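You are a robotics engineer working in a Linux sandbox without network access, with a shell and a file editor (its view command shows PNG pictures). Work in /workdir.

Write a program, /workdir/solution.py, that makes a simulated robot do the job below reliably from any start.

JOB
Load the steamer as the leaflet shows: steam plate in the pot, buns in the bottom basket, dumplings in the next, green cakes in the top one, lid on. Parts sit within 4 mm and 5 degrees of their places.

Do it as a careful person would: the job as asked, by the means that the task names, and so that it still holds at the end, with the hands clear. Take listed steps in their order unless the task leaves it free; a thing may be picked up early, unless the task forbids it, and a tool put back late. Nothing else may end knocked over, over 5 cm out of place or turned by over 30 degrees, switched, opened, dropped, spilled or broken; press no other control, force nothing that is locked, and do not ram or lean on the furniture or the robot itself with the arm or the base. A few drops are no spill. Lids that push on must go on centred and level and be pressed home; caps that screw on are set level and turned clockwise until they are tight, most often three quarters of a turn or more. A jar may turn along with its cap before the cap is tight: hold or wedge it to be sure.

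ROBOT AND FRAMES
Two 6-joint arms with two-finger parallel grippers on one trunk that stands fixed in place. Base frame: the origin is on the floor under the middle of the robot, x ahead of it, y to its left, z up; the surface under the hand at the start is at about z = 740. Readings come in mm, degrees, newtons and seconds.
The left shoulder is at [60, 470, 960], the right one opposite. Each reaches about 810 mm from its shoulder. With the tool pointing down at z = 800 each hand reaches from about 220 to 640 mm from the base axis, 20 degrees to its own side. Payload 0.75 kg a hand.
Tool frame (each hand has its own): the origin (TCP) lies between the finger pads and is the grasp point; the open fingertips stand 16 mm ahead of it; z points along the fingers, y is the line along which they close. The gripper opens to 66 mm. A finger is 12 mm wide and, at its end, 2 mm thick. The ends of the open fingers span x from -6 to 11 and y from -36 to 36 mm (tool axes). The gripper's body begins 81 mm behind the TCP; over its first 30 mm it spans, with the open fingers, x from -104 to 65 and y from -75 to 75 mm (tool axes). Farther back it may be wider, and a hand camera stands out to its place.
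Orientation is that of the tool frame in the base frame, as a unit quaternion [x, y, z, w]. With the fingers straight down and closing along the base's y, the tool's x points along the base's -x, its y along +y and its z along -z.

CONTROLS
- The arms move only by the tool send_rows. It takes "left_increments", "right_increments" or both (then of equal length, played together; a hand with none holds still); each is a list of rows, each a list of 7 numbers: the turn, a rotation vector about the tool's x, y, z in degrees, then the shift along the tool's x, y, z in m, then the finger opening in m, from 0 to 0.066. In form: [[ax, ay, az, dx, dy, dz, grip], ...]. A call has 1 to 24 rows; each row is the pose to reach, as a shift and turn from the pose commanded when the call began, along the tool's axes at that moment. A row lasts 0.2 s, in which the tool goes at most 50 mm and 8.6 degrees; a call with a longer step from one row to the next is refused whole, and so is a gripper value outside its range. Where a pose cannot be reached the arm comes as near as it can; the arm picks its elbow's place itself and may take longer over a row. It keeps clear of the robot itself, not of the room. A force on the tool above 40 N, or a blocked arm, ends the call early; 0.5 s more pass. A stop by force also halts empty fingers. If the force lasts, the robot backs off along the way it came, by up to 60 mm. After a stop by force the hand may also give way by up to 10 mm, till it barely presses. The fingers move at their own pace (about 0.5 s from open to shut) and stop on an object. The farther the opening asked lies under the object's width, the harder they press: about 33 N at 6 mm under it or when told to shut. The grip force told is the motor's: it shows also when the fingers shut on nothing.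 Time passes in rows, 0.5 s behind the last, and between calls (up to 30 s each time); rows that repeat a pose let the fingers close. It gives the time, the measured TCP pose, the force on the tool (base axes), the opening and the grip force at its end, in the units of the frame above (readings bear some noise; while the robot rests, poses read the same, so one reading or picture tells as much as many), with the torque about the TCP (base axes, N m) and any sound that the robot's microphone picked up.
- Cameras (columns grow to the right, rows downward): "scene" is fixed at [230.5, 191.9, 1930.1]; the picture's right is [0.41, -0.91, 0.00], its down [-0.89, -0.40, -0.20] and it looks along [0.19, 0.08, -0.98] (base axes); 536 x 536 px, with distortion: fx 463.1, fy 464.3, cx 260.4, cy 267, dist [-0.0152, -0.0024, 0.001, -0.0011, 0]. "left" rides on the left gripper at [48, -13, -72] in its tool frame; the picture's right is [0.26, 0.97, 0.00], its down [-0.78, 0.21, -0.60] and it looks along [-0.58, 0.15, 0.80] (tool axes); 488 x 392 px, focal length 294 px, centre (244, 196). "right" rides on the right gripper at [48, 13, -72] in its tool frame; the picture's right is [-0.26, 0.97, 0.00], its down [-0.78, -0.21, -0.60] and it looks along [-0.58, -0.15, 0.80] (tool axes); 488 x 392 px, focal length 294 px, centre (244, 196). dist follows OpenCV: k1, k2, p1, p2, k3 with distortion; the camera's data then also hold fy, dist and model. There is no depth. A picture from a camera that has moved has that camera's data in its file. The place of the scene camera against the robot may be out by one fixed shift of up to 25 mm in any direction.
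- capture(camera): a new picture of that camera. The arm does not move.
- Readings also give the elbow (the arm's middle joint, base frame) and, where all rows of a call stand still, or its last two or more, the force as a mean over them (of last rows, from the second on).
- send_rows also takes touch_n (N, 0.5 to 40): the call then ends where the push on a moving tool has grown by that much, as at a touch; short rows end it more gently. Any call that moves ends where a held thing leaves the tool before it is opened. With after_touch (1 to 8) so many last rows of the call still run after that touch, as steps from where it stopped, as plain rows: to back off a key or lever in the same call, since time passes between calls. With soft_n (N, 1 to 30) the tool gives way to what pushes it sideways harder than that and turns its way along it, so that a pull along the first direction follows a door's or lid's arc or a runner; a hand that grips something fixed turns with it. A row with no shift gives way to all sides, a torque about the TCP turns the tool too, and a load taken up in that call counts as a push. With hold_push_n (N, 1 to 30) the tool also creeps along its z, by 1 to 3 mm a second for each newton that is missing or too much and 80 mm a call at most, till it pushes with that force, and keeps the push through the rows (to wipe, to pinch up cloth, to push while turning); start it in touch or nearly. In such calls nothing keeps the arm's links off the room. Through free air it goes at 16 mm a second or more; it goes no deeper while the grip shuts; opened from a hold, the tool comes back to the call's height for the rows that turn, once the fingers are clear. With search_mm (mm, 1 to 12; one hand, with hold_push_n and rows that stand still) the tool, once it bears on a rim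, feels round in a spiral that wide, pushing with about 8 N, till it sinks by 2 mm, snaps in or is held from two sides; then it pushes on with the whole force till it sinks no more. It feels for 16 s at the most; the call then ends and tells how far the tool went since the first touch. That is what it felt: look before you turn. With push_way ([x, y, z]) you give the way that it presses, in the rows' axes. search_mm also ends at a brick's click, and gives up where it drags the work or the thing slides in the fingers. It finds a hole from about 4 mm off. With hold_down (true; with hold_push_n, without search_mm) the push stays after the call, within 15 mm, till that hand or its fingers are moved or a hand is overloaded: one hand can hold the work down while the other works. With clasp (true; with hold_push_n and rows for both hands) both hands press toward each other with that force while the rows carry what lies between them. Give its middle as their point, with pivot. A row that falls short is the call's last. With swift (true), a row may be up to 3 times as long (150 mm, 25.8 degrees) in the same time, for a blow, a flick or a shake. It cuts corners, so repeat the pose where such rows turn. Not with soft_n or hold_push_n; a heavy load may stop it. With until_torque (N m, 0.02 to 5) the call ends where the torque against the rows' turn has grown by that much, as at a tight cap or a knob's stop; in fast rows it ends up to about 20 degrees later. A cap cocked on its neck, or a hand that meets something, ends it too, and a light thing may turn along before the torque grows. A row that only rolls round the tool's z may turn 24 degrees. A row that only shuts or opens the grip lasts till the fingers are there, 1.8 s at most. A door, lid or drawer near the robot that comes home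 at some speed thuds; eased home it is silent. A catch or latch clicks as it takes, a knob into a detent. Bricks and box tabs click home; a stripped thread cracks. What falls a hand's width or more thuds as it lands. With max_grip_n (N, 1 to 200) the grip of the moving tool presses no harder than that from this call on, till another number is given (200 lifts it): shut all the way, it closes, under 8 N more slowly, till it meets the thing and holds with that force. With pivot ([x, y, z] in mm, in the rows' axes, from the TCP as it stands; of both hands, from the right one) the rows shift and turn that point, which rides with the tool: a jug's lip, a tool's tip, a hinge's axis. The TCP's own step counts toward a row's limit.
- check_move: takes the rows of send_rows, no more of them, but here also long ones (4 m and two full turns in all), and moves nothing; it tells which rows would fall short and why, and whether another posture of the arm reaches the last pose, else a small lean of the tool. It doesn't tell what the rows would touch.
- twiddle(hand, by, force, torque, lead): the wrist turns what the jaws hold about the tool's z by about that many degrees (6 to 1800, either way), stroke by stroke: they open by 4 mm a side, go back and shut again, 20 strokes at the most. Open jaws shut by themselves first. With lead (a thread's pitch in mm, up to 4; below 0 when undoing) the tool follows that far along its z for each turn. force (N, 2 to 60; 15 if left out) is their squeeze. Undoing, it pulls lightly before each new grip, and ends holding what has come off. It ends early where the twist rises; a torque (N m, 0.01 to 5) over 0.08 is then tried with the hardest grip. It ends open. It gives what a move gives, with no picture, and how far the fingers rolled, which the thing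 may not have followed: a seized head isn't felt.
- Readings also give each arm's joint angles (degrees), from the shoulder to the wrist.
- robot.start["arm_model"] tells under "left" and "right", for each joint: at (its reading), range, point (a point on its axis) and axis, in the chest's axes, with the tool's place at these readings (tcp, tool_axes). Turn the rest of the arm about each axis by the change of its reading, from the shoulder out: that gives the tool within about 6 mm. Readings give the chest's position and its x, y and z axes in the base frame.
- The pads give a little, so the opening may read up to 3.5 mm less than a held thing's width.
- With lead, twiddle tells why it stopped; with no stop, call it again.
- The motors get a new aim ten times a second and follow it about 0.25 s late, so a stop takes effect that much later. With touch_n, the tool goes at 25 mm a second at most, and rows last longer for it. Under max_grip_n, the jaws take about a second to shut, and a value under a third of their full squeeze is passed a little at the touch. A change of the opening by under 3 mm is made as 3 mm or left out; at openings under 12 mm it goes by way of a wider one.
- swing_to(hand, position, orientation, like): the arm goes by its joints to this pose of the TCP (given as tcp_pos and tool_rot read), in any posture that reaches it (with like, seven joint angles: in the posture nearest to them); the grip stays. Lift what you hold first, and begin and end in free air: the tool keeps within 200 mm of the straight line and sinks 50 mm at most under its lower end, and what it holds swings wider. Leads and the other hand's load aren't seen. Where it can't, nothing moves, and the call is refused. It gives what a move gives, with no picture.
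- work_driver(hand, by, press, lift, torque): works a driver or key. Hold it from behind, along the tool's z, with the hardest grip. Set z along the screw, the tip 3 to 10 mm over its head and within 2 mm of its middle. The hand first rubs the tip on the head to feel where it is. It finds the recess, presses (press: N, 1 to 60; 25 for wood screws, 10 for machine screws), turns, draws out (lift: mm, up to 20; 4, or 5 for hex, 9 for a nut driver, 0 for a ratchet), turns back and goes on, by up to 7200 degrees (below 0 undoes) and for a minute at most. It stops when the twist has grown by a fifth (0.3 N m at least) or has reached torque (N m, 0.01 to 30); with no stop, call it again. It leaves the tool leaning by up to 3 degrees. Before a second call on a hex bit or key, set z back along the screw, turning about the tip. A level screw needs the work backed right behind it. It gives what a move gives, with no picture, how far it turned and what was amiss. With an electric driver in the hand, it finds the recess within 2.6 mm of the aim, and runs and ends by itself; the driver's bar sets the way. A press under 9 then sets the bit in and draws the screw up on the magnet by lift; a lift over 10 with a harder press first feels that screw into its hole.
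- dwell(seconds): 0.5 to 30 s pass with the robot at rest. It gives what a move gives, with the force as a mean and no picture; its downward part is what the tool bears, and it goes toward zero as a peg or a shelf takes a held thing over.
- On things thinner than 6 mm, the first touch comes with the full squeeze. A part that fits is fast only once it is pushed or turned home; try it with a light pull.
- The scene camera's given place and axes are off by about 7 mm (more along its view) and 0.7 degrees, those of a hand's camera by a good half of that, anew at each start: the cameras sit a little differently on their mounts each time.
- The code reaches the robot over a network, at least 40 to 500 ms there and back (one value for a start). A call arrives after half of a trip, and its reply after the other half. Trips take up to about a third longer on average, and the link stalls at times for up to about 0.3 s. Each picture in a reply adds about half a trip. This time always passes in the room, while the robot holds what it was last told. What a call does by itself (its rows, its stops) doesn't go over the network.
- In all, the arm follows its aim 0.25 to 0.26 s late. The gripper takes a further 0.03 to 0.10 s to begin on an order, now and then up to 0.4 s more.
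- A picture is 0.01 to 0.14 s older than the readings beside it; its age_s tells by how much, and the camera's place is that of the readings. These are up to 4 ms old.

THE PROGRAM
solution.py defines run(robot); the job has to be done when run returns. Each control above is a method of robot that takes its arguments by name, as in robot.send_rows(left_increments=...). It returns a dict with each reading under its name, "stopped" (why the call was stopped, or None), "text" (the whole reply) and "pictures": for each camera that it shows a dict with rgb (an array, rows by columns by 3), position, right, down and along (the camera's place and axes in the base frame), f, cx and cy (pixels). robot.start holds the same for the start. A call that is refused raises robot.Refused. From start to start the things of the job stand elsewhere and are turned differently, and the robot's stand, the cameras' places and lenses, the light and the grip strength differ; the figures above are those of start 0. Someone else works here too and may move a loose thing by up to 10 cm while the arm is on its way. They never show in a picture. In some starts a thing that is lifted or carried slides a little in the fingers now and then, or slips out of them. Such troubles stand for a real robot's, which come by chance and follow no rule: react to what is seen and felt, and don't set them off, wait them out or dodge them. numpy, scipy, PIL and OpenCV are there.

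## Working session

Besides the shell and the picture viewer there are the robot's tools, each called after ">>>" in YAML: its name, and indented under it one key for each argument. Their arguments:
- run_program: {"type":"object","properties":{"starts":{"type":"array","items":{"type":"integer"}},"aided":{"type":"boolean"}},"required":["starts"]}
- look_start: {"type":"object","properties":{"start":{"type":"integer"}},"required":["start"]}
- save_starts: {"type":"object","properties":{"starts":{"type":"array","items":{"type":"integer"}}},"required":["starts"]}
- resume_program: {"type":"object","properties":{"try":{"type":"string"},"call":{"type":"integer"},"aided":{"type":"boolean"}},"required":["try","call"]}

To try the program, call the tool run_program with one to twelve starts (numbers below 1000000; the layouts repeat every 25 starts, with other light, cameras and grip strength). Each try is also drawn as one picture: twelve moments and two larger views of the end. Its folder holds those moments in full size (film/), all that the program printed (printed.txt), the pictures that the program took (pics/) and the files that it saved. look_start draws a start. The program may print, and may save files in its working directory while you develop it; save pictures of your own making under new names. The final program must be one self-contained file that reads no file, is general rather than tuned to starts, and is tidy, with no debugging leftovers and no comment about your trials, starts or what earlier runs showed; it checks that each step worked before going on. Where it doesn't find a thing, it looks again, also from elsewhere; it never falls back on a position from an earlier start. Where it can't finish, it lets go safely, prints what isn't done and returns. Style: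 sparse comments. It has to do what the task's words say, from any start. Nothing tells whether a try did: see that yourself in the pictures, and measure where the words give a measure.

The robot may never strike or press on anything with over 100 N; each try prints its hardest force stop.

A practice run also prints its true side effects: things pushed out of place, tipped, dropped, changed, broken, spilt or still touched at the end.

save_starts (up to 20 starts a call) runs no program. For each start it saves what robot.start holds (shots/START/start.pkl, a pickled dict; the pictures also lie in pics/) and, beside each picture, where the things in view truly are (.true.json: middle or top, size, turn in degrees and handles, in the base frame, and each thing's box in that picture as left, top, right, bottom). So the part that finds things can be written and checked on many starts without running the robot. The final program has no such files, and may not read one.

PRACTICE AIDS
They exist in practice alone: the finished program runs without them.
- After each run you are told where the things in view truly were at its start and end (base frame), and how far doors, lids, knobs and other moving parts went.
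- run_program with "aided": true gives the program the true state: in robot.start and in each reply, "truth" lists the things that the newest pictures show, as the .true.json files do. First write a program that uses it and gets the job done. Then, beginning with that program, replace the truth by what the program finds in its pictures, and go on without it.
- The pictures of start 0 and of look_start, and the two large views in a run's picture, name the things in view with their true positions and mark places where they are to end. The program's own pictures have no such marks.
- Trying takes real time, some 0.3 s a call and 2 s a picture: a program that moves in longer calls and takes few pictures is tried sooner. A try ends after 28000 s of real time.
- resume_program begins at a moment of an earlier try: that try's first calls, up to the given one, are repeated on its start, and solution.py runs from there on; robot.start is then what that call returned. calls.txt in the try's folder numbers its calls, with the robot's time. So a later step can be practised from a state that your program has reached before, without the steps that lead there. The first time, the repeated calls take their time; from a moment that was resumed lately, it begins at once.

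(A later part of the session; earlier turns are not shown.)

```bash
cd /workdir; ls; wc -l src/*.py; cat build.sh; cat src/a_kin.py
```

```text
build.sh
dev.py
ev.py
exp1.py
exp2.py
exp3.py
exp4.py
geo.py
kin.py
mock.py
mont.py
moves.py
pics
play_data.py
plot.py
probes
refine.py
refits.py
runs
sfm.py
sfm2.py
shots
solution.py
src
start0
t1.py
t10.py
t11.py
t12.py
t13.py
t14.py
t15.py
t16.py
t17.py
t2.py
t3.py
t4.py
t5.py
t6.py
t7.py
t8.py
t9.py
tmp
  110 src/a_kin.py
  160 src/b_vis.py
  292 src/b_zfit.py
  147 src/c_arm.py
  192 src/d_room.py
  629 src/e_job.py
   41 src/z_dev.py
 1571 total
#!/bin/bash
cd /workdir/src; cat a_*.py b_*.py c_*.py d_*.py e_*.py ${1:+../probes/$1} z_dev.py > ../solution.py; cd ..; python3 -c "import solution"
"""Loads the steamer: plate, three baskets with their food, lid.

Each arm calibrates itself from its hand camera, things are found by fitting their
outlines, the left arm does the stacking and the right arm passes it what is out of reach.
Lengths are in mm, joint angles in radians, other angles in degrees.
"""
import itertools

import cv2
import numpy as np
from scipy.linalg import block_diag
from scipy.ndimage import map_coordinates, maximum_filter
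from scipy.optimize import least_squares
from scipy.signal import fftconvolve
from scipy.spatial.transform import Rotation as Rot

UP = np.array([0., 0., 1.])
TABLE = 740.
BOARD = 8.
OPEN = 66.
SIDE = {'left': 1, 'right': -1}
UPPER_ARM, FOREARM, HAND = np.array([59.55, 0., 300.]), 300., 199.75
Q_MIN = np.radians([-120, -100, 29, -135, 12, -165])
Q_MAX = np.radians([120, 67, 168, 135, 120, 165])
FOCAL, CENTRE, SIZE = 293.9, np.array([243.5, 195.5]), (488, 392)
CAM_POS = {'left': np.array([48.2, -13.4, -72.]), 'right': np.array([48., 13.4, -72.2])}
CAM_ROT = {'left': Rot.from_rotvec([-31.19, -24., 72.47], degrees=True).as_matrix(),
           'right': Rot.from_rotvec([-25.68, -33.41, 100.8], degrees=True).as_matrix()}


_NOTES = []  # dbg
def dbg(*a):  # dbg
    _NOTES.append('%d ' % len(globals().get('SPY').log if 'SPY' in globals() else []) + ' '.join(np.array2string(np.asarray(x), precision=1, suppress_small=True, max_line_width=300) if isinstance(x, np.ndarray) else '%.2f' % x if isinstance(x, float) else str(x) for x in a))  # dbg
class Trouble(Exception):
    """A step did not work out."""


class Slip(Trouble):
    """The load has left the fingers."""


# ---------------------------------------------------------------- kinematics

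def norm(v):
    return np.linalg.norm(v, axis=-1)


def unit(v):
    return v / (norm(v)[..., None] + 1e-12)


def turn(rotvec):
    return Rot.from_rotvec(rotvec, degrees=True).as_matrix()


def about(axis, angle):
    """Rotation matrices about coordinate axis 0, 1 or 2, in radians."""
    i, j = (axis + 1) % 3, (axis + 2) % 3
    m = np.zeros(np.shape(angle) + (3, 3))
    m[..., axis, axis] = 1
    m[..., i, i] = m[..., j, j] = np.cos(angle)
    m[..., j, i] = np.sin(angle)
    m[..., i, j] = -m[..., j, i]
    return m


def tool(yaw, lean=0., roll=0.):
    """Fingers down, tipped towards `yaw` by `lean` and sideways by `roll`."""
    return (about(2, np.radians(yaw)) @ about(0, np.radians(roll))
            @ about(1, np.pi - np.radians(lean)))


def circle(n):
    a = np.arange(n) * 2 * np.pi / n
    return np.c_[np.cos(a), np.sin(a), np.zeros(n)]


def shoulder(hand):
    return np.array([60., 470. * SIDE[hand], 960.])


def links(hand, q):
    """Elbow, wrist and tool orientation."""
    upper = about(2, q[..., 0]) @ about(1, q[..., 1])
    fore = upper @ about(1, q[..., 2])
    elbow = shoulder(hand) + upper @ UPPER_ARM
    rot = fore @ about(2, q[..., 3]) @ about(1, q[..., 4]) @ about(2, q[..., 5])
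    return elbow, elbow + fore[..., 2] * FOREARM, rot


def forward(hand, q):
    _, wrist, rot = links(hand, q)
    return wrist + rot[..., 2] * HAND, rot


def inverse(hand, pos, rot):
    w = pos - rot[..., 2] * HAND - shoulder(hand)
    upper, bend = norm(UPPER_ARM), np.arctan2(UPPER_ARM[0], UPPER_ARM[2])
    e = np.arccos(np.clip((norm(w) ** 2 - upper ** 2 - FOREARM ** 2) / (2 * upper * FOREARM), -1, 1))
    q1 = np.arctan2(w[..., 1], w[..., 0])
    q2 = (np.arctan2(norm(w[..., :2]), w[..., 2]) - bend
          - np.arctan2(FOREARM * np.sin(e), upper + FOREARM * np.cos(e)))
    m = np.swapaxes(about(2, q1) @ about(1, q2 + e + bend), -1, -2) @ rot
    return np.stack([q1, q2, e + bend, np.arctan2(m[..., 1, 2], m[..., 0, 2]),
                     np.arccos(np.clip(m[..., 2, 2], -1, 1)),
                     np.arctan2(m[..., 2, 1], -m[..., 2, 0])], -1)


def in_range(q, slack=0.):
    return ((q > Q_MIN - slack) & (q < Q_MAX + slack)).all(-1)
```

```bash
cd /workdir; cat src/b_vis.py; cat src/b_zfit.py
```

```text
# ---------------------------------------------------------------- pictures

# One finger as the hand camera sees it, y counted outward from its pad.
FINGER_OUTLINE = np.array([[-19.8, 5., -34.], [-1.8, -.1, 16.4], [8.5, .1, 16.8], [16.3, 19.3, -24.]])
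FINGER_HULL = np.vstack([FINGER_OUTLINE, [[-29, 6, -56], [-27, 28, -56], [22, 30, -46], [23, 3, -46]]])


def fingers(points, width):
    return [(points + [0, width / 2, 0]) * [1, side, 1] for side in (1, -1)]


def project(points, pos, axes):
    v = (points - pos) @ axes
    return v[..., :2] / np.maximum(v[..., 2:], 1e-3) * FOCAL + CENTRE


def sample(image, px, border=cv2.BORDER_CONSTANT):
    grid = np.clip(px, -9, 999).astype(np.float32).reshape(len(px), -1, 2)
    return cv2.remap(image, grid, None, cv2.INTER_LINEAR, borderMode=border).reshape(px.shape[:-1] + image.shape[2:])


def ramp(x, zero, one):
    return np.clip((x - zero) / (one - zero), 0, 1)


class View:
    def __init__(self, arm, picture):
        self.arm, self.rgb, self.width = arm, picture['rgb'], arm.width
        axes = Rot.from_matrix(np.transpose([picture[k] for k in ('right', 'down', 'along')]))
        rot = axes.as_matrix() @ CAM_ROT[arm.hand].T
        self.q = inverse(arm.hand, picture['position'] - rot @ CAM_POS[arm.hand], rot)
        self.update()

    def update(self):
        self.pos, self.axes = self.arm.camera(self.q)
        self.image = cv2.GaussianBlur(self.rgb.astype(np.float32), (0, 0), .7) / self.arm.grey.astype(np.float32)
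        self.free = self.arm.unhidden(self.width)
        self.maps = {}

    def project(self, points):
        return project(points, self.pos, self.axes)

    def colour(self, name):
        """How much each pixel looks like the named material, from 0 to 1."""
        if name not in self.maps:
            red, green, blue = np.moveaxis(cv2.GaussianBlur(self.image, (0, 0), .6) + .02, 2, 0)
            self.maps[name] = COLOURS[name](np.log(red / green), np.log(blue / green), green).astype(np.float32)
        return self.maps[name]


def filling(u, v, light):
    return ramp(u, .18, .28) * ramp(u, .95, .85) * ramp(v + 1.6 * u, -.08, .1) * ramp(v, -.03, -.1) * ramp(light, .25, .35)


COLOURS = {
    'bun': lambda u, v, light: (np.interp(u - v, [-.25, -.1, 0, .07, .3, .5], [0, .45, .45, 1, 1, 0])
                                * ramp(u, -.12, -.06) * ramp(light, .3, .5)),
    'dumpling': lambda u, v, light: np.maximum(filling(u, v, light),
                                               ramp(-v - 2.3 * u, .08, .25) * ramp(u, -.02, .06) * ramp(v, -.3, -.45)),
    'filling': filling,
    'cake': lambda u, v, light: ramp(u, -.05, -.15) * ramp(v, -.15, -.3),
    'bamboo': lambda u, v, light: ramp(u, .07, .13) * ramp(u, .65, .5) * ramp(v + 1.5 * u, .05, -.05),
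    'wood': lambda u, v, light: ramp(u, .33, .45) * ramp(v, -.15, -.3) * ramp(light, .75, .55),
    'red': lambda u, v, light: ramp(u, .55, .75) * ramp(v, -.45, -.3),
    'blue': lambda u, v, light: ramp(u, -.15, -.28) * ramp(v, .08, .18),
    'black': lambda u, v, light: ramp(light, .6, .4) * ramp(abs(u) + abs(v), .45, .3),
}


# ---------------------------------------------------------------- self-calibration

def finger_distance(views):
    """Signed pixel distance from the fingers, which are dark in every picture."""
    light = np.percentile([v.rgb.max(2) for v in views], 80, axis=0).astype(np.uint8)
    dark = (light < .55 * np.percentile(light, 70)).astype(np.uint8)
    blobs = cv2.findContours(cv2.morphologyEx(dark, cv2.MORPH_OPEN, np.ones((3, 3))), cv2.RETR_EXTERNAL, cv2.CHAIN_APPROX_SIMPLE)[0]
    filled = np.zeros_like(dark)
    for blob in blobs:
        if cv2.contourArea(blob) > 3000:
            cv2.fillConvexPoly(filled, cv2.convexHull(blob), 1)
    filled |= dark & cv2.dilate(filled, np.ones((5, 5)))
    return (cv2.distanceTransform(1 - filled, cv2.DIST_L2, 0) - cv2.distanceTransform(filled, cv2.DIST_L2, 0)
            + filled - .5)


def triangulate(origin_a, ray_a, origin_b, ray_b):
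    a, b, base = unit(ray_a), unit(ray_b), origin_b - origin_a
    c, on_a, on_b = (a * b).sum(1), (a * base).sum(1), (b * base).sum(1)
    t = (on_a - c * on_b) / (1 - c * c + 1e-9)
    point = origin_a + a * t[:, None]
    return point, t, norm(point - origin_b - b * (c * t - on_b)[:, None])


def match_features(views, mask, slack):
    """Rows of: first view, second view, the feature's ray in each."""
    sift, found, rows = cv2.SIFT_create(contrastThreshold=.012, enable_precise_upscale=True), {}, []
    for i, view in enumerate(views):
        keys, codes = sift.detectAndCompute(cv2.cvtColor(view.rgb, cv2.COLOR_RGB2GRAY), mask)
        if len(keys) > 10:
            rays = np.c_[(np.array([k.pt for k in keys]) - CENTRE) / FOCAL, np.ones(len(keys))]
            found[i] = rays, np.sqrt(codes / codes.sum(1, keepdims=True))
    for i, j in itertools.combinations(found, 2):
        near = cv2.BFMatcher().knnMatch(found[i][1], found[j][1], k=2)
        near = sorted((a.distance / b.distance, a.queryIdx, a.trainIdx) for a, b in near if a.distance < .8 * b.distance)
        near = sorted({m[2]: m for m in near[::-1]}.values())
        a, b = found[i][0][[m[1] for m in near]], found[j][0][[m[2] for m in near]]
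        point, depth, miss = triangulate(views[i].pos, a @ views[i].axes.T, views[j].pos, b @ views[j].axes.T)
        keep = (miss < slack * depth) & (depth > 60) & (abs(point[:, 2] - TABLE - 130) < 230)
        a, b = a[keep], b[keep]
        if len(a) >= 10:
            fits = cv2.findEssentialMat(a[:, :2].copy(), b[:, :2].copy(), np.eye(3), cv2.USAC_MAGSAC, .999, 1 / FOCAL)[1]
            if fits is not None and fits.sum() >= 9:
                rows.append(np.c_[np.tile([i, j], (len(a), 1)), a, b][fits[:, 0] > 0][:60])
    return np.vstack(rows + [np.zeros((0, 8))])


def calibrate(arm, views):
    """Fits the joints' offsets and the camera's mount.

    Returns the places of the features seen and the doubt left in the wrist's angles.
    """
    distance = finger_distance(views)
    outline = np.vstack([np.linspace(p, q, 9)[1:-1] for p, q in zip(FINGER_OUTLINE, FINGER_OUTLINE[1:])])
    outline = np.vstack(fingers(outline, OPEN))
    spread = np.r_[.01, .5, .5, [3] * 3, [4] * 3, [.5] * 3]
    readings = np.array([v.q for v in views])

    def rays(rows):
        pos, axes = arm.camera(readings)
        i, j = rows[:, :2].T.astype(int)
        return pos[i], np.einsum('nij,nj->ni', axes[i], rows[:, 2:5]), pos[j], np.einsum('nij,nj->ni', axes[j], rows[:, 5:])

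    def errors(cal, rows):
        arm.cal = cal
        here, a, there, b = rays(rows)
        u, v = np.cross(there - here, b), np.cross(there - here, a)
        px = project(outline, *arm.mount())
        edge = map_coordinates(distance, px.T[::-1], order=1, mode='nearest') * (abs(px - CENTRE) < CENTRE).all(1)
        return np.r_[FOCAL * (a * u).sum(1) / np.hypot(norm(u), norm(v)), .7 * edge, .7 * cal / spread]

    arm.cal = np.zeros(12)
    for slack, scales in ((.17, (20, 8, 3, 1)), (.04, (3, 1, .5))):
        for view in views:
            view.update()
        rows = match_features(views, (distance > 6).astype(np.uint8), slack)
        for scale in scales:
            best = least_squares(errors, arm.cal, args=(rows,), loss='cauchy', f_scale=scale, x_scale=spread, max_nfev=30)
            arm.cal = best.x
    doubt = np.sqrt(np.diag(np.linalg.inv(best.jac.T @ best.jac + np.diag(.1 / spread ** 2))))[3:6].max()
    points, depth, miss = triangulate(*rays(rows))
    true = miss < .005 * depth
    return points[true], doubt if true.sum() > .6 * len(rows) + 30 else np.inf


def table_grey(views):
    table = np.mgrid[330:730:8, -400:600:8, 0:1].reshape(3, -1).T + UP * TABLE
    seen = np.vstack([sample(v.rgb, px)[sample(v.free, px) > .9] for v in views for px in [v.project(table)]]) + 1.
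    return np.median(seen[np.ptp(np.log(seen), axis=1) < .25], axis=0)


# ---------------------------------------------------------------- things and their outlines

class Shape:
    """A solid of revolution standing on its origin.

    solids: rings of (inner radius, outer radius, bottom, top) that fill it
    edges:  circles of (radius, height, colour inside or None) that show in a picture
    dome:   (radius, height) profile of a convex part of one colour
    """

    def __init__(self, solids, edges=(), dome=(), colour=None):
        self.solids, self.edges, self.colour = np.array(solids, float), edges, colour
        self.radius, self.height = self.solids[:, 1].max(), self.solids[:, 3].max()
        self.dome = np.vstack([circle(40) * r + UP * z for r, z in dome] + [np.zeros((0, 3))])
        self.skin = np.vstack([circle(max(8, int(r / 3))) * r + UP * z for _, r, *ends in solids for z in ends])


SHAPES = {
    'pot': Shape([(0, 74, 5, 74), (70.5, 77, 50, 90), (70.5, 88.5, 86, 90), (70.5, 74, 90, 97)],
                 [(70.6, 97, None), (75.4, 94, None), (88.6, 90, None), (57.7, 74, None), (74.5, 5.5, 'red')]),
    'basket': Shape([(70.5, 82.5, 0, 45), (70.5, 74, 45, 52), (0, 71, 0, 12)],
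                    [(70.5, 52, None), (75.7, 49.5, None), (82.6, 45, None), (82.2, 0, 'bamboo')]),
    'plate': Shape([(0, 67, 0, 3), (0, 8.6, 0, 22)], [(67, 2.8, None)], [(8.5, 3.5), (8.6, 20.2), (6.8, 22)], 'black'),
    'lid': Shape([(0, 82.5, 0, 24), (0, 12.5, 0, 46)], [(82.7, 24, None), (82.3, 0, 'bamboo')],
                 [(12.4, 24), (12.6, 43), (10, 46)], 'wood'),
    'bun': Shape([(0, 24.5, 4, 19), (0, 19, 0, 25), (0, 11, 0, 33)], (),
                 [(17, 0), (21.7, 3), (24.6, 8), (25, 12), (24.2, 17), (21.5, 23.3), (15.3, 28.7), (8, 32)], 'bun'),
    'dumpling': Shape([(0, 17.5, 0, 30.5)], [(13.1, 30.7, 'filling')],
                      [(13, 0), (16.8, 4.2), (18, 11), (17.4, 18), (17.4, 30.2)], 'dumpling'),
    'cake': Shape([(0, 19, 0, 20.2)], [(9.4, 20.5, None), (7, 20.5, None)],
                  [(17.3, 0), (18.5, 3), (19.1, 8), (19.4, 13), (18, 18), (14.5, 20.6)], 'cake'),
}
FOOD = {'bun': 4, 'dumpling': 5, 'cake': 5}


def upright(axis):
    """The shortest turn from the vertical to this axis."""
    way = np.cross(UP, axis)
    return Rot.from_rotvec(unit(way + [1e-9, 0, 0]) * np.arctan2(norm(way), axis[2])).as_matrix()


class Thing:
    def __init__(self, kind, pos, axis=UP):
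        self.kind, self.shape = kind, SHAPES[kind]
        self.pos, self.axis = np.array(pos, float), np.array(axis, float)
        self.yaw, self.match, self.points = None, 0., 0

    @property
    def middle(self):
        return self.pos + self.axis * self.shape.height / 2

    @property
    def tilt(self):
        return np.degrees(np.arccos(np.clip(self.axis[2], -1, 1)))

    def copy(self):
        return Thing(self.kind, self.pos, self.axis)

    def become(self, other):
        self.pos, self.axis = other.pos, other.axis

    def put(self, points):
        return self.pos + points @ upright(self.axis).T

    def distances(self, points):
        """Signed distances to each of its solids, along a new first axis."""
        rel = points - self.pos
        z = rel @ self.axis
        r = np.sqrt(np.maximum((rel * rel).sum(-1) - z * z, 0))
        return np.array([box(np.maximum(r - r1, r0 - r if r0 else -99), np.maximum(z - z1, z0 - z))
                         for r0, r1, z0, z1 in self.shape.solids])


def box(a, b):
    return np.hypot(np.maximum(a, 0), np.maximum(b, 0)) + np.minimum(np.maximum(a, b), 0)


def hidden(points, eye, things):
    steps = points[:, None] + unit(eye - points)[:, None] * np.r_[2:30:2., 30:200:5.][:, None]
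    blocked = np.zeros(len(points), bool)
    for thing in things:
        if norm(steps[::4, ::4] - thing.middle).min() < 1.2 * thing.shape.radius + 25:
            blocked |= (thing.distances(steps) < -.5).any((0, 2))
    return blocked


def curves(thing, view):
    """The closed curves that the thing shows in this view, with the colour inside each."""
    shape = thing.shape
    if len(shape.dome):
        cloud = thing.put(shape.dome)
        px = view.project(cloud)
        hull = cv2.convexHull(px.astype(np.float32), returnPoints=False)[:, 0]
        hull = np.r_[hull, hull[0]]
        along = np.r_[0, np.cumsum(norm(np.diff(px[hull], axis=0)))]
        at = np.arange(48) * along[-1] / 48
        yield np.transpose([np.interp(at, along, c) for c in cloud[hull].T]), shape.colour, False
    for r, z, colour in shape.edges:
        near = norm(thing.put(circle(12) * r + UP * z) - view.pos).min() < 150
        yield thing.put(circle(20 if r < 30 else 200 if near else 80) * r + UP * z), colour, True


def evidence(thing, views, others, modes, share):
    """For each visible outline point: how each mode moves it, and the edges found along its normal."""
    found = []
    for view in views:
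        if unit(thing.middle - view.pos) @ view.axes[:, 2] < .3:
            continue
        for points, colour, own in curves(thing, view):
            px = view.project(points)
            way = unit(np.roll(px, -1, 0) - np.roll(px, 1, 0))
            normal = way[:, ::-1] * [1, -1]
            normal *= np.sign((normal * (px - px.mean(0))).sum())
            seen = (sample(view.free, px) > .9) & ((points - view.pos) @ view.axes[:, 2] > 20)
            if seen.any():
                seen[seen] = ~hidden(points[seen], view.pos, list(others) + [thing] * own)
            if seen.any():
                points, px, normal = points[seen], px[seen], normal[seen]
                moves = modes[:, None, :3] + np.cross(np.radians(modes[:, None, 3:]), points - thing.middle)
                found.append((view, colour, px, normal, 20 * ((view.project(points + moves / 20) - px) * normal).sum(2).T))
    if not found:
        return np.zeros((0, 5)), None, None
    lever = np.vstack([f[4] for f in found])
    reach = int(np.clip(2.5 * share * np.percentile(norm(lever), 90), 4, 60)) + 4
    offsets, strengths = np.arange(-reach, reach + .1, .5), []
    for view, colour, px, normal, _ in found:
        strip = px[:, None] + normal[:, None] * offsets[:, None]
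        slope = norm(np.gradient(np.sqrt(sample(view.image, strip, cv2.BORDER_REPLICATE)), axis=1))
        peak = (slope == maximum_filter(slope, (1, 5))) & (sample(view.free, strip) > .9)
        strength = peak * slope ** 2 / (slope ** 2 + .008 ** 2)
        if colour:
            like = sample(view.colour(colour), strip)
            strength *= ramp(np.roll(like, 5, 1), 0, .6) * ramp(np.roll(like, 5, 1) - np.roll(like, -5, 1), -.15, .45)
        strengths.append(strength)
    return lever, offsets, np.vstack(strengths)


def climb(lever, offsets, strength, guesses, prior):
    """Mean-shift ascent of pose changes on the edges found. Returns the best and its share of edges met."""
    rows = np.arange(len(lever))
    for blur in [b for b in (8, 4, 2) if b < offsets[-1] / 4] + [1.2, 1.]:
        gap = offsets[:, None] - offsets
        kernel = np.exp(-.5 * (gap / blur) ** 2)
        mass, pull = strength @ kernel, strength @ (kernel * gap)
        for _ in range(6):
            moved = guesses @ lever.T
            at = np.clip(np.rint((moved - offsets[0]) * 2).astype(int), 0, len(offsets) - 1)
            met = mass[rows, at]
            weight = met / (met + .15) * .25 / max(blur / 1.5, 1) * (abs(moved) < offsets[-1])
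            target = offsets[at] + pull[rows, at] / (met + 1e-6)
            normal = (lever.T * weight[:, None]) @ lever + np.eye(len(prior))
            guesses = np.linalg.solve(normal, ((weight * target) @ lever + prior)[..., None])[..., 0]
    met = np.minimum(met, 1).sum(1)
    best = np.argmax(met - ((guesses - prior) ** 2).sum(1))
    return guesses[best], met[best] / len(lever)


def fit(thing, views, others=(), side=4., up=3., tilt=3., modes=None):
    """The pose near the thing's that best explains the views.

    It may differ by about the given spreads, or along modes: rows of a shift and a turn about its middle.
    """
    if modes is None:
        modes = block_diag(np.diag([side, side, up]), upright(thing.axis)[:, :2].T * tilt)
    now, total, dice = thing.copy(), np.zeros(len(modes)), np.random.default_rng(0)
    for share in (1, .25, .05):
        lever, offsets, strength = evidence(now, views, others, modes, share)
        if len(lever) < 12:
            break
        guesses = np.vstack([0 * total, dice.normal(size=(int(40 * share), len(modes))) * share])
        step, now.match = climb(lever, offsets, strength, guesses, -total)
        total = total + step
        now.axis, now.points = turn(total @ modes[:, 3:]) @ thing.axis, len(lever)
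        now.pos = thing.middle + total @ modes[:, :3] - now.axis * now.shape.height / 2
    return now


def worth(thing):
    return thing.points * (thing.match - .45)


def fit_tumbled(thing, views, others):
    """As fit, for a thing that may lean, and for food that may lie on its side or upside down."""
    best = fit(thing, views, others, side=5, up=5, tilt=10 if thing.kind in FOOD else 2)
    if best.match > .72 or best.points < 30:
        return best
    axes = np.vstack([circle(8), unit(circle(5) + UP), UP, -UP]) if thing.kind in FOOD else unit(circle(6) + 5 * UP)
    guesses = [Thing(thing.kind, best.middle - axis * thing.shape.height / 2, axis) for axis in axes]
    spreads = (3, 3, 16) if thing.kind in FOOD else (7, 7, 5)
    return max([best] + [fit(guess, views, others, *spreads) for guess in guesses], key=worth)


# ---------------------------------------------------------------- finding things

CELL = 3.
GRID = np.mgrid[150:900:CELL, -600:930:CELL, 0:1][..., 0].transpose(1, 2, 0)


def overhead(views, z, layer):
    """The mean over the views of a layer laid on the level z, and how many views see each cell."""
    total, count, points = 0., 0., GRID + UP * z
    for view in views:
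        px, ray = view.project(points), view.pos - points
        weight = sample(view.free, px) * ramp(norm(ray), 750, 550) * ramp(unit(ray)[..., 2], .3, .5)
        total, count = total + weight * layer(view, px), count + weight
    return total / (count + .05), count


def colour_map(views, name, z):
    return overhead(views, z, lambda view, px: sample(view.colour(name), px))


def grain(view, px):
    """Direction of edges as a doubled angle, so that both polarities agree."""
    dx, dy = np.gradient(np.sqrt(sample(view.image, px, cv2.BORDER_REPLICATE)), axis=(0, 1))
    doubled = ((dx + 1j * dy) ** 2).sum(-1)
    return doubled / (abs(doubled) + .03 ** 2)


def band(field, inner, outer, order=0):
    k = (np.mgrid[-45:46, -45:46] * CELL * [[[1]], [[1j]]]).sum(0)
    inside = (abs(k) >= inner) & (abs(k) <= outer)
    return fftconvolve(field, inside * np.exp(-1j * order * np.angle(k)) / inside.sum(), 'same').real


def candidates(kind, views, level):
    shape = SHAPES[kind]
    r = shape.radius
    if kind in FOOD:
        like, count = colour_map(views, kind, level + shape.height / 2)
        score, least = (band(like, 0, .7 * r) - band(like, 1.5 * r, 2 * r)) * (count > .5), .25
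    else:
        r, z, _ = shape.edges[0]
        score, least = band(overhead(views, level + z, grain)[0], r - 4, r + 4, 2), .07
        score *= ramp(band(colour_map(views, 'bamboo', level + z)[0], 0, 60), *((.2, .4) if kind in ('basket', 'lid') else (.5, .3)))
    peaks = (score == maximum_filter(score, int(1.4 * r / CELL))) & (score > least)
    return [(s, Thing(kind, pos + UP * level)) for s, pos in zip(score[peaks], GRID[peaks])]


def facing(thing, views, most=5):
    """The nearest views that show the thing."""
    shown = [v for v in views if sample(v.free, v.project(thing.put(thing.shape.skin))).mean() > .3]
    return sorted(shown, key=lambda v: norm(v.pos - thing.middle))[:most]


def clash(a, b):
    if (a.kind in FOOD) != (b.kind in FOOD):
        piece, part = (a, b) if a.kind in FOOD else (b, a)
        return part.distances(piece.middle).min() < 4
    level = abs(a.middle[2] - b.middle[2]) < (a.shape.height + b.shape.height) / 2 - 12
    return level and norm((a.middle - b.middle)[:2]) < .8 * (a.shape.radius + b.shape.radius)


def detect(kind, views, others, levels=(TABLE,), most=1):
    """New things of this kind that stand on about these levels, best first."""
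    rise = BOARD / 2 if kind in FOOD else 0
    guesses, found = [], []
    for _, guess in sorted(sum([candidates(kind, views, z + rise) for z in levels], []), key=lambda c: -c[0]):
        if len(guesses) < most + 5 and not any(clash(guess, other) for other in guesses + list(others)):
            guesses.append(guess)
    for guess in guesses:
        if sum(t.match > .72 for t in found) < most:
            found.append(fit_tumbled(guess, facing(guess, views), others))
    kept = []
    for thing in sorted(found, key=lambda t: -t.match * t.points ** .15):
        if thing.points > 30 and thing.match > .56 and not any(clash(thing, other) for other in kept + list(others)):
            kept.append(thing)
    return kept[:most]


def visible(view, points, things):
    flat = points.reshape(-1, 3)
    return ((sample(view.free, view.project(flat)) > .9) & ~hidden(flat, view.pos, things)).reshape(points.shape[:-1])


def slat_direction(basket, views):
    floor = np.mgrid[-60:61:1.5, -60:61:1.5, 12:13][..., 0].transpose(1, 2, 0)
    points, total = basket.pos + floor, 0j
    for view in views:
        total += grain(view, view.project(points))[visible(view, points, [basket]) & (norm(floor) < 60)].sum()
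    return np.degrees(np.angle(-total)) / 2


def handle_direction(pot, views):
    points = pot.pos + np.array([circle(360) * r + UP * 71 for r in (91, 94, 97)])
    seen = np.array([visible(view, points, [pot]) for view in views])
    dark = np.array([sample(view.colour('black'), view.project(points)) for view in views])
    ring = ((dark - .5) * seen).sum((0, 1)).reshape(2, 180).sum(0)
    score = sum(np.roll(ring, k) * ramp(abs(k), 18, 8) for k in range(-18, 19))
    return (np.argmax(score) + 90.) % 180 - 90
```

```bash
cd /workdir; cat src/c_arm.py; cat src/d_room.py
```

```text
# ---------------------------------------------------------------- one arm

# Friction holds a joint within a band about its sagged command. Degrees, and degrees per m of lever.
SAG = np.array([[0, -.26, .2, 0, .05, 0], [0, 3.6, .15, 6.4, 4.3, 0]])
BAND = np.array([[.15, .13, .31, .11, .14, .18], [0, 2., .24, 1.3, 1.3, 0]])


class Arm:
    def __init__(self, robot, hand):
        self.robot, self.hand = robot, hand
        self.other = self.load = self.grasp = self.taken_at = None
        self.cal, self.shift, self.bias = np.zeros(12), np.zeros(3), np.zeros(6)
        self.grey = np.full(3, 115.)
        self.note(robot.start)
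        self.aim, self.opening = self.q, OPEN

    def note(self, reply):
        q = np.radians(np.array(reply[self.hand + '_joint angles'])[[0, 1, 3, 4, 5, 6]])
        q[[0, 3, 5]] *= -SIDE[self.hand]
        fine = inverse(self.hand, np.array(reply[self.hand + '_tcp_pos']), forward(self.hand, q)[1])
        self.q = fine if np.abs(fine - q).max() < .005 else q
        self.width = reply[self.hand + '_gripper_width']

    def pose(self, q=None):
        """Where the tool really is at these joint readings."""
        pos, rot = forward(self.hand, (self.q if q is None else q) + np.radians(self.cal[:6]))
        return pos + self.shift, rot

    def joints(self, pos, rot):
        return inverse(self.hand, pos - self.shift, rot) - np.radians(self.cal[:6])

    def carried(self, load):
        """Where a thing is that is given in the tool's frame."""
        pos, rot = self.pose()
        return Thing(load.kind, pos + rot @ load.pos, rot @ load.axis)

    def mount(self):
        return CAM_POS[self.hand] + self.cal[6:9], turn(self.cal[9:]) @ CAM_ROT[self.hand]

    def camera(self, q):
        (pos, rot), (at, axes) = self.pose(q), self.mount()
        return pos + rot @ at, rot @ axes

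    def unhidden(self, width):
        """Mask of the pixels that the fingers leave free."""
        mask = np.ones(SIZE[::-1], np.uint8)
        for finger in fingers(FINGER_HULL, width):
            cv2.fillConvexPoly(mask, cv2.convexHull(project(finger, *self.mount()).round().astype(np.int32)), 0)
        return cv2.erode(mask, np.ones((7, 7)), borderValue=0).astype(np.float32)

    def look(self):
        return View(self, self.robot.capture(camera=self.hand)['pictures'][self.hand])

    def swing(self, q):
        pos, rot = forward(self.hand, q)
        self.command(q, self.robot.swing_to, hand=self.hand, position=pos.tolist(),
                     orientation=Rot.from_matrix(rot).as_quat().tolist())

    def command(self, aim, control, **arguments):
        try:
            reply = control(**arguments)
        except self.robot.Refused as refusal:
            raise Trouble(refusal)
        self.aim = aim
        for arm in (self, self.other):
            arm.note(reply)
            if reply['stopped']:
                arm.aim, arm.bias = arm.q, np.zeros(6)
        if self.load and (self.width < 5 or 'left the tool' in (reply['stopped'] or '')):
            raise Slip('the %s slipped out of the fingers' % self.load.kind)
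        if reply['stopped']:
            raise Trouble('the %s arm was %s' % (self.hand, reply['stopped'].split(';')[0]))

    def play(self, q):
        """How far the joints sag at this posture, and half the width of their friction band."""
        _, wrist, rot = links(self.hand, q + np.vstack([np.zeros(6), np.eye(6)]) / 1000)
        height = wrist[:, 2] + rot[:, 2, 2] * HAND / 2
        lever = height[0] - height[1:]
        return np.radians(SAG[0] + SAG[1] * lever) + self.bias, np.radians(BAND[0] + BAND[1] * abs(lever))

    def strides(self, path, mm, degrees):
        pos, rot = forward(self.hand, path)
        angle = Rot.from_matrix(np.swapaxes(rot[:-1], 1, 2) @ rot[1:]).magnitude()
        angle = np.degrees(np.maximum(angle, np.abs(np.diff(path, axis=0)).max(1)))
        return np.maximum(norm(np.diff(pos, axis=0)) / mm, angle / degrees) + 1e-6

    def follow(self, path, pace=30., touching=False):
        """Runs along joint waypoints, leading by the friction band, and ends with the command in its middle."""
        path = np.vstack([self.q, path])
        along = np.r_[0, np.cumsum(self.strides(path, pace, 3 + pace / 10))]
        n = int(np.ceil(along[-1])) + 1
        speed = np.minimum(1, np.minimum(np.arange(1, n + 1) / 2.5, np.arange(n, 0, -1) / 3.5))
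        at = np.cumsum(speed) / speed.sum() * along[-1]
        steps, aims = np.transpose([np.interp(at, along, joint) for joint in path.T]), []
        for q, earlier in zip(steps, np.vstack([path[[0] * 4], steps])):
            sag, band = self.play(q)
            aims.append(q - sag + np.clip(4 * (q - earlier), -band, band))
        self.send(aims + aims[-1:] * 3 + [path[-1] - sag])
        if not touching:
            self.bias += np.clip(.3 * (self.q - path[-1]), -.003, .003)
        dbg('   follow', self.hand, n, self.pose()[0] - self.pose(path[-1])[0], np.degrees(self.q - path[-1]), self.width, np.degrees(self.bias))

    def line(self, pos, rot, pace=12.):
        """Moves the tool straight to this pose."""
        here, now = self.pose()
        share = np.linspace(0, 1, 9)[1:, None]
        swing = Rot.from_matrix(rot @ now.T).as_rotvec(degrees=True)
        path = self.joints(here + share * (pos - here), turn(share * swing) @ now)
        if not in_range(path[-1], np.radians(5)):
            raise Trouble('a pose is out of reach')
        self.follow(path, pace)

    def raised(self, q, height):
        """These joints with the tool lifted by the shoulder alone."""
        return q - np.eye(6)[1] * height / norm((forward(self.hand, q)[0] - shoulder(self.hand))[:2])

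    def settle(self, q, within, point=np.zeros(3)):
        """Corrects till a point that rides with the tool is that close to where these joints put it."""
        goal, axes = self.pose(q)
        for _ in range(5):
            pos, rot = self.pose()
            if norm((pos - goal + (rot - axes) @ point) * [1, 1, .3]) < within:
                break
            self.follow([q], 12.)

    def lower(self, height):
        self.follow([self.raised(self.q, -height)], 4., touching=True)

    def set_fingers(self, opening, **options):
        self.opening = opening
        for _ in range(4):
            before = self.width
            self.send([self.aim] * 3, **options)
            if abs(self.width - before) < .5 or abs(self.width - opening) < 1:
                break

    def send(self, aims, **options):
        aims = np.vstack([self.aim, aims])
        parts = np.ceil(self.strides(aims, 46., 8.)).astype(int)
        aims = np.vstack([np.linspace(a, b, n + 1)[1:] for a, b, n in zip(aims, aims[1:], parts)])
        for batch in np.array_split(aims, int(np.ceil(len(aims) / 24))):
            (start, axes), (pos, rot) = forward(self.hand, self.aim), forward(self.hand, batch)
            rows = np.c_[Rot.from_matrix(axes.T @ rot).as_rotvec(degrees=True),
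                         (pos - start) @ axes / 1000, np.full(len(batch), self.opening / 1000)]
            self.command(batch[-1], self.robot.send_rows, **{self.hand + '_increments': rows.tolist()}, **options)


# ---------------------------------------------------------------- the room and what fits in it

def finger_points():
    back = np.r_[0:53:6.5, 60, 70, 82]
    middle, half = 3 - .05 * back, np.minimum(6 + .33 * back, 31)
    inner, outer = .1 * back, np.minimum(2 + .42 * back, 27)
    return np.vstack([np.c_[middle + k * half, y, 16.5 - back]
                      for k, y in ((-1, inner), (1, inner), (-1, outer), (0, outer), (1, outer))])


FINGER_POINTS = finger_points()
HAND_BALLS = np.array([(x, y, -91, 15) for x in (-16, 8) for y in range(-63, 64, 21)]
                      + [(47, -13, -84, 13), (47, 13, -84, 13), (52, 0, -98, 14), (30, 0, -98, 16)]
                      + [(x, 0, -116, 25) for x in (-91, -65, -40)] + [(0, 0, z, 33) for z in (-125, -160, -200)], float)
PLATFORM = 165., 840.


def body(arm, q, width, load=None):
    """Centres and radii of balls that cover the hand, its load and the forearm."""
    elbow, wrist, rot = links(arm.hand, q + np.radians(arm.cal[:6]))
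    points = np.vstack(fingers(FINGER_POINTS, width) + ([] if load is None else [load.put(load.shape.skin)]))
    balls = np.vstack([np.c_[points, np.zeros(len(points))], HAND_BALLS])
    hand = wrist[:, None] + (balls[:, :3] + UP * HAND) @ np.swapaxes(rot, 1, 2)
    fore = wrist[:, None] + (elbow - wrist)[:, None] * np.linspace(.15, 1, 6)[:, None]
    return np.concatenate([hand, fore], 1) + arm.shift, np.r_[balls[:, 3], [42] * 6]


class Room:
    def __init__(self):
        self.things = []
        self.board = self.leaflet = self.extent = None

    def but(self, *things):
        return [t for t in self.things if t not in things]

    def off_board(self, points):
        if self.board is None:
            return np.full(points.shape[:-1], 999.)
        centre, axes, half = self.board
        return box(*np.moveaxis(abs((points[..., :2] - centre) @ axes) - half, -1, 0))

    def level(self, points):
        return TABLE + BOARD * (self.off_board(points) < 0)

    def gaps(self, points, radii, things):
        """For each set of balls, its distance to each obstacle."""
        x, y, z = np.moveaxis(points, -1, 0)
        gaps = [z - self.level(points) + 4, box(x - PLATFORM[0], z - PLATFORM[1])]
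        if self.leaflet is not None:
            normal, offset, middle = self.leaflet
            gaps.append(box(points @ normal - offset, np.maximum(abs(y - middle) - 250, z - TABLE - 300)) - 8)
        gaps = list((np.array(gaps) - radii).min(2))
        for thing in things:
            close = norm(points - thing.middle) - radii < np.hypot(thing.shape.radius, thing.shape.height / 2) + 45
            if close.any():
                near = np.full((len(thing.shape.solids),) + close.shape, 45.)
                near[:, close] = thing.distances(points[close]) - np.broadcast_to(radii, close.shape)[close]
                gaps.extend(near.min(2))
                if thing.kind == 'pot':
                    gaps.append((box(norm((points - thing.pos)[..., :2]) - 102, abs(z - thing.pos[2] - 70) - 5) - radii).min(1) + 2)
        return np.array(gaps)

    def rate(self, arm, pos, rot, ways, width, things, margin=0., load=None):
        """Cost of tool poses, each with the straight ways into it: infinite where out of reach."""
        shape, ways = pos.shape[:-1], [np.broadcast_to(w, pos.shape).reshape(-1, 3) for w in ways]
        pos, rot = pos.reshape(-1, 3), rot.reshape(-1, 3, 3)
        q = np.array([arm.joints(pos + way, rot) for way in [0] + ways])
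        ok, cost = in_range(q).all(0), np.full(len(pos), np.inf)
        if ok.any():
            q = q[:, ok]
            swept = [q[0]] + [q[0] + (end - q[0]) * k for end in q[1:] for k in (.4, 1)]
            gaps = self.gaps(*body(arm, np.vstack(swept), width, load), things)
            gaps = gaps.reshape(len(gaps), len(swept), -1).min(1) - margin
            d = np.degrees(q)
            cost[ok] = (10 * np.exp(-np.maximum(gaps, -30) / 3).sum(0)
                        + (1.5 * ramp(d[..., 2], 45, 29) + 3 * ramp(d[..., 4], 35, 12)
                           + (d[..., 3] / 80) ** 2 + (d[..., 5] / 130) ** 2).max(0))
        return cost.reshape(shape)

    def route(self, arm, goal, things):
        """Joint waypoints to the goal that keep the hand and its load clear."""
        def stations(q):
            pos, rot = arm.pose(q)
            inward = unit((shoulder(arm.hand) - pos) * [1, 1, 0])
            near = arm.joints(np.array([pos + UP * up + inward * back for up in (0, 40, 80, 130, 190, 260)
                                        for back in (0, 50, 110, 180)]), rot)[1:]
            return np.vstack([q, near[in_range(near)]])

        def length(a, b):
            return np.hypot(norm(arm.pose(a)[0] - arm.pose(b)[0]), 80 * norm(a - b))

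        def clearance(path):
            return self.gaps(*body(arm, path, max(arm.width, arm.opening), arm.load), things).min(0)

        def shortfall(a, b):
            path = np.linspace(a, b, int(length(a, b) / 15) + 2)
            wanted = np.minimum(ends[0] + .25 * length(path, arm.q), ends[1] + .25 * length(path, goal))
            return (np.minimum(wanted - 3, 24) - clearance(path)).max() if len(path) > 2 else 0.

        ends = clearance(np.array([arm.q, goal]))
        outs, ins = stations(arm.q), stations(goal)
        lack_out, lack_in = [shortfall(arm.q, q) for q in outs], [shortfall(q, goal) for q in ins]
        total = length(outs, arm.q)[:, None] + length(outs[:, None], ins) + length(ins, goal)
        total += 60 * np.maximum(np.maximum.outer(lack_out, lack_in), 0)
        best = np.inf, None
        for i, j in zip(*np.unravel_index(np.argsort(total, axis=None), total.shape)):
            if total[i, j] >= best[0]:
                break
            lack = max(shortfall(outs[i], ins[j]), 0)
            if total[i, j] + 60 * lack < best[0]:
                best = total[i, j] + 60 * lack, (i, j, max(lack, lack_out[i], lack_in[j]))
        i, j, lack = best[1]
        dbg('   route', i, j, float(lack), ends)
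        if lack > 15:
            raise Trouble('no clear way for the %s arm' % arm.hand)
        return np.vstack([np.linspace(a, b, 9)[1:] for a, b in ((arm.q, outs[i]), (outs[i], ins[j]), (ins[j], goal))])


def find_board(views):
    like, count = colour_map(views, 'blue', TABLE + BOARD)
    blue = cv2.morphologyEx(((like > .5) & (count > .5)).astype(np.uint8), cv2.MORPH_OPEN, np.ones((5, 5)))
    if blue.sum() < 1000:
        return None
    centre, size, angle = cv2.minAreaRect(GRID[blue > 0][:, :2].astype(np.float32))
    return np.array(centre), about(2, np.radians(angle))[:2, :2], np.array(size) / 2 + CELL / 2


def find_leaflet(points, pot):
    rel = points - pot.pos
    points = points[(rel[:, 2] > 40) & (rel[:, 0] > 110) & (rel[:, 0] < 420) & (abs(rel[:, 1]) < 320)]
    if len(points) < 12:
        return None
    middle = np.median(points, axis=0)
    rel = points - middle
    a, b, c = least_squares(lambda v: np.r_[rel[:, 0] - rel[:, 1:] @ v[:2] - v[2], 20 * v[:2]], [0, .5, 0],
                            loss='cauchy', f_scale=4).x
    normal = unit(np.array([-1, a, b]))
    return normal, normal @ (middle + [c, 0, 0]), np.mean(np.percentile(points[:, 1], [5, 95]))


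# ---------------------------------------------------------------- grasps

PINCH = np.array([3., 0., 9.])
# Radius and height of the spot that is pinched, its width, the force.
GRIPS = {'plate': (0, 13.5, 17, 25), 'lid': (0, 35, 25, 30), 'basket': (76.5, 29, 12, 40),
         'bun': (0, 13, 49, 4), 'dumpling': (0, 16, 35, 4), 'cake': (0, 12, 38, 4)}
YAWS = np.arange(0, 360, 10.)
APPROACH, LIFT = 45., 50.


def tumbled(thing):
    return thing.kind in FOOD and thing.tilt > 40


def grasps(thing):
    """Tool poses in the thing's own frame, and a cost for each."""
    radius, height = GRIPS[thing.kind][:2]
    lean, side = np.arange(-12, 55, 6.), 0
    if radius:
        lean, side = np.array(list(itertools.product(np.arange(-18, 19, 6.), (1, -1)))).T
    cost = (lean / (8 if radius else 28)) ** 2
    if tumbled(thing):
        lean = np.arange(-174, 181, 6.)
        lean = lean[abs(abs(lean) - thing.tilt) < 58]
        height, cost = min(height, thing.shape.height - height), 0 * lean
    rot = tool(0, lean)
    return np.outer(side, [0, radius, 0]) + UP * height - rot @ PINCH, rot, cost


def tipped(shape, pos, rot, tip):
    """These tool poses once the thing is tipped about the fingers' line, so that they stand steeper."""
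    if not tip:
        return pos, rot
    lean = np.degrees(np.arctan2(-rot[:, 2, 0], -rot[:, 2, 2]))
    spin = turn(rot[..., 1] * np.where(lean > 6, tip, -tip)[:, None])
    return np.einsum('gij,gj->gi', spin, pos) - np.outer((spin[:, 2] @ shape.dome.T).min(1), UP), spin @ rot


def around(thing, pos, rot, yaws):
    """Tool poses for each of these grasps, turned about the thing's axis by each yaw."""
    spin = upright(thing.axis) @ about(2, np.radians(yaws))
    return thing.pos + np.einsum('yij,gj->gyi', spin, pos), spin @ rot[:, None]


def heading(rot):
    return np.degrees(np.arctan2(-rot[..., 0, 1], rot[..., 1, 1]))


def between(a, b):
    return np.degrees(Rot.from_matrix(np.swapaxes(a, -1, -2) @ b).magnitude())
```

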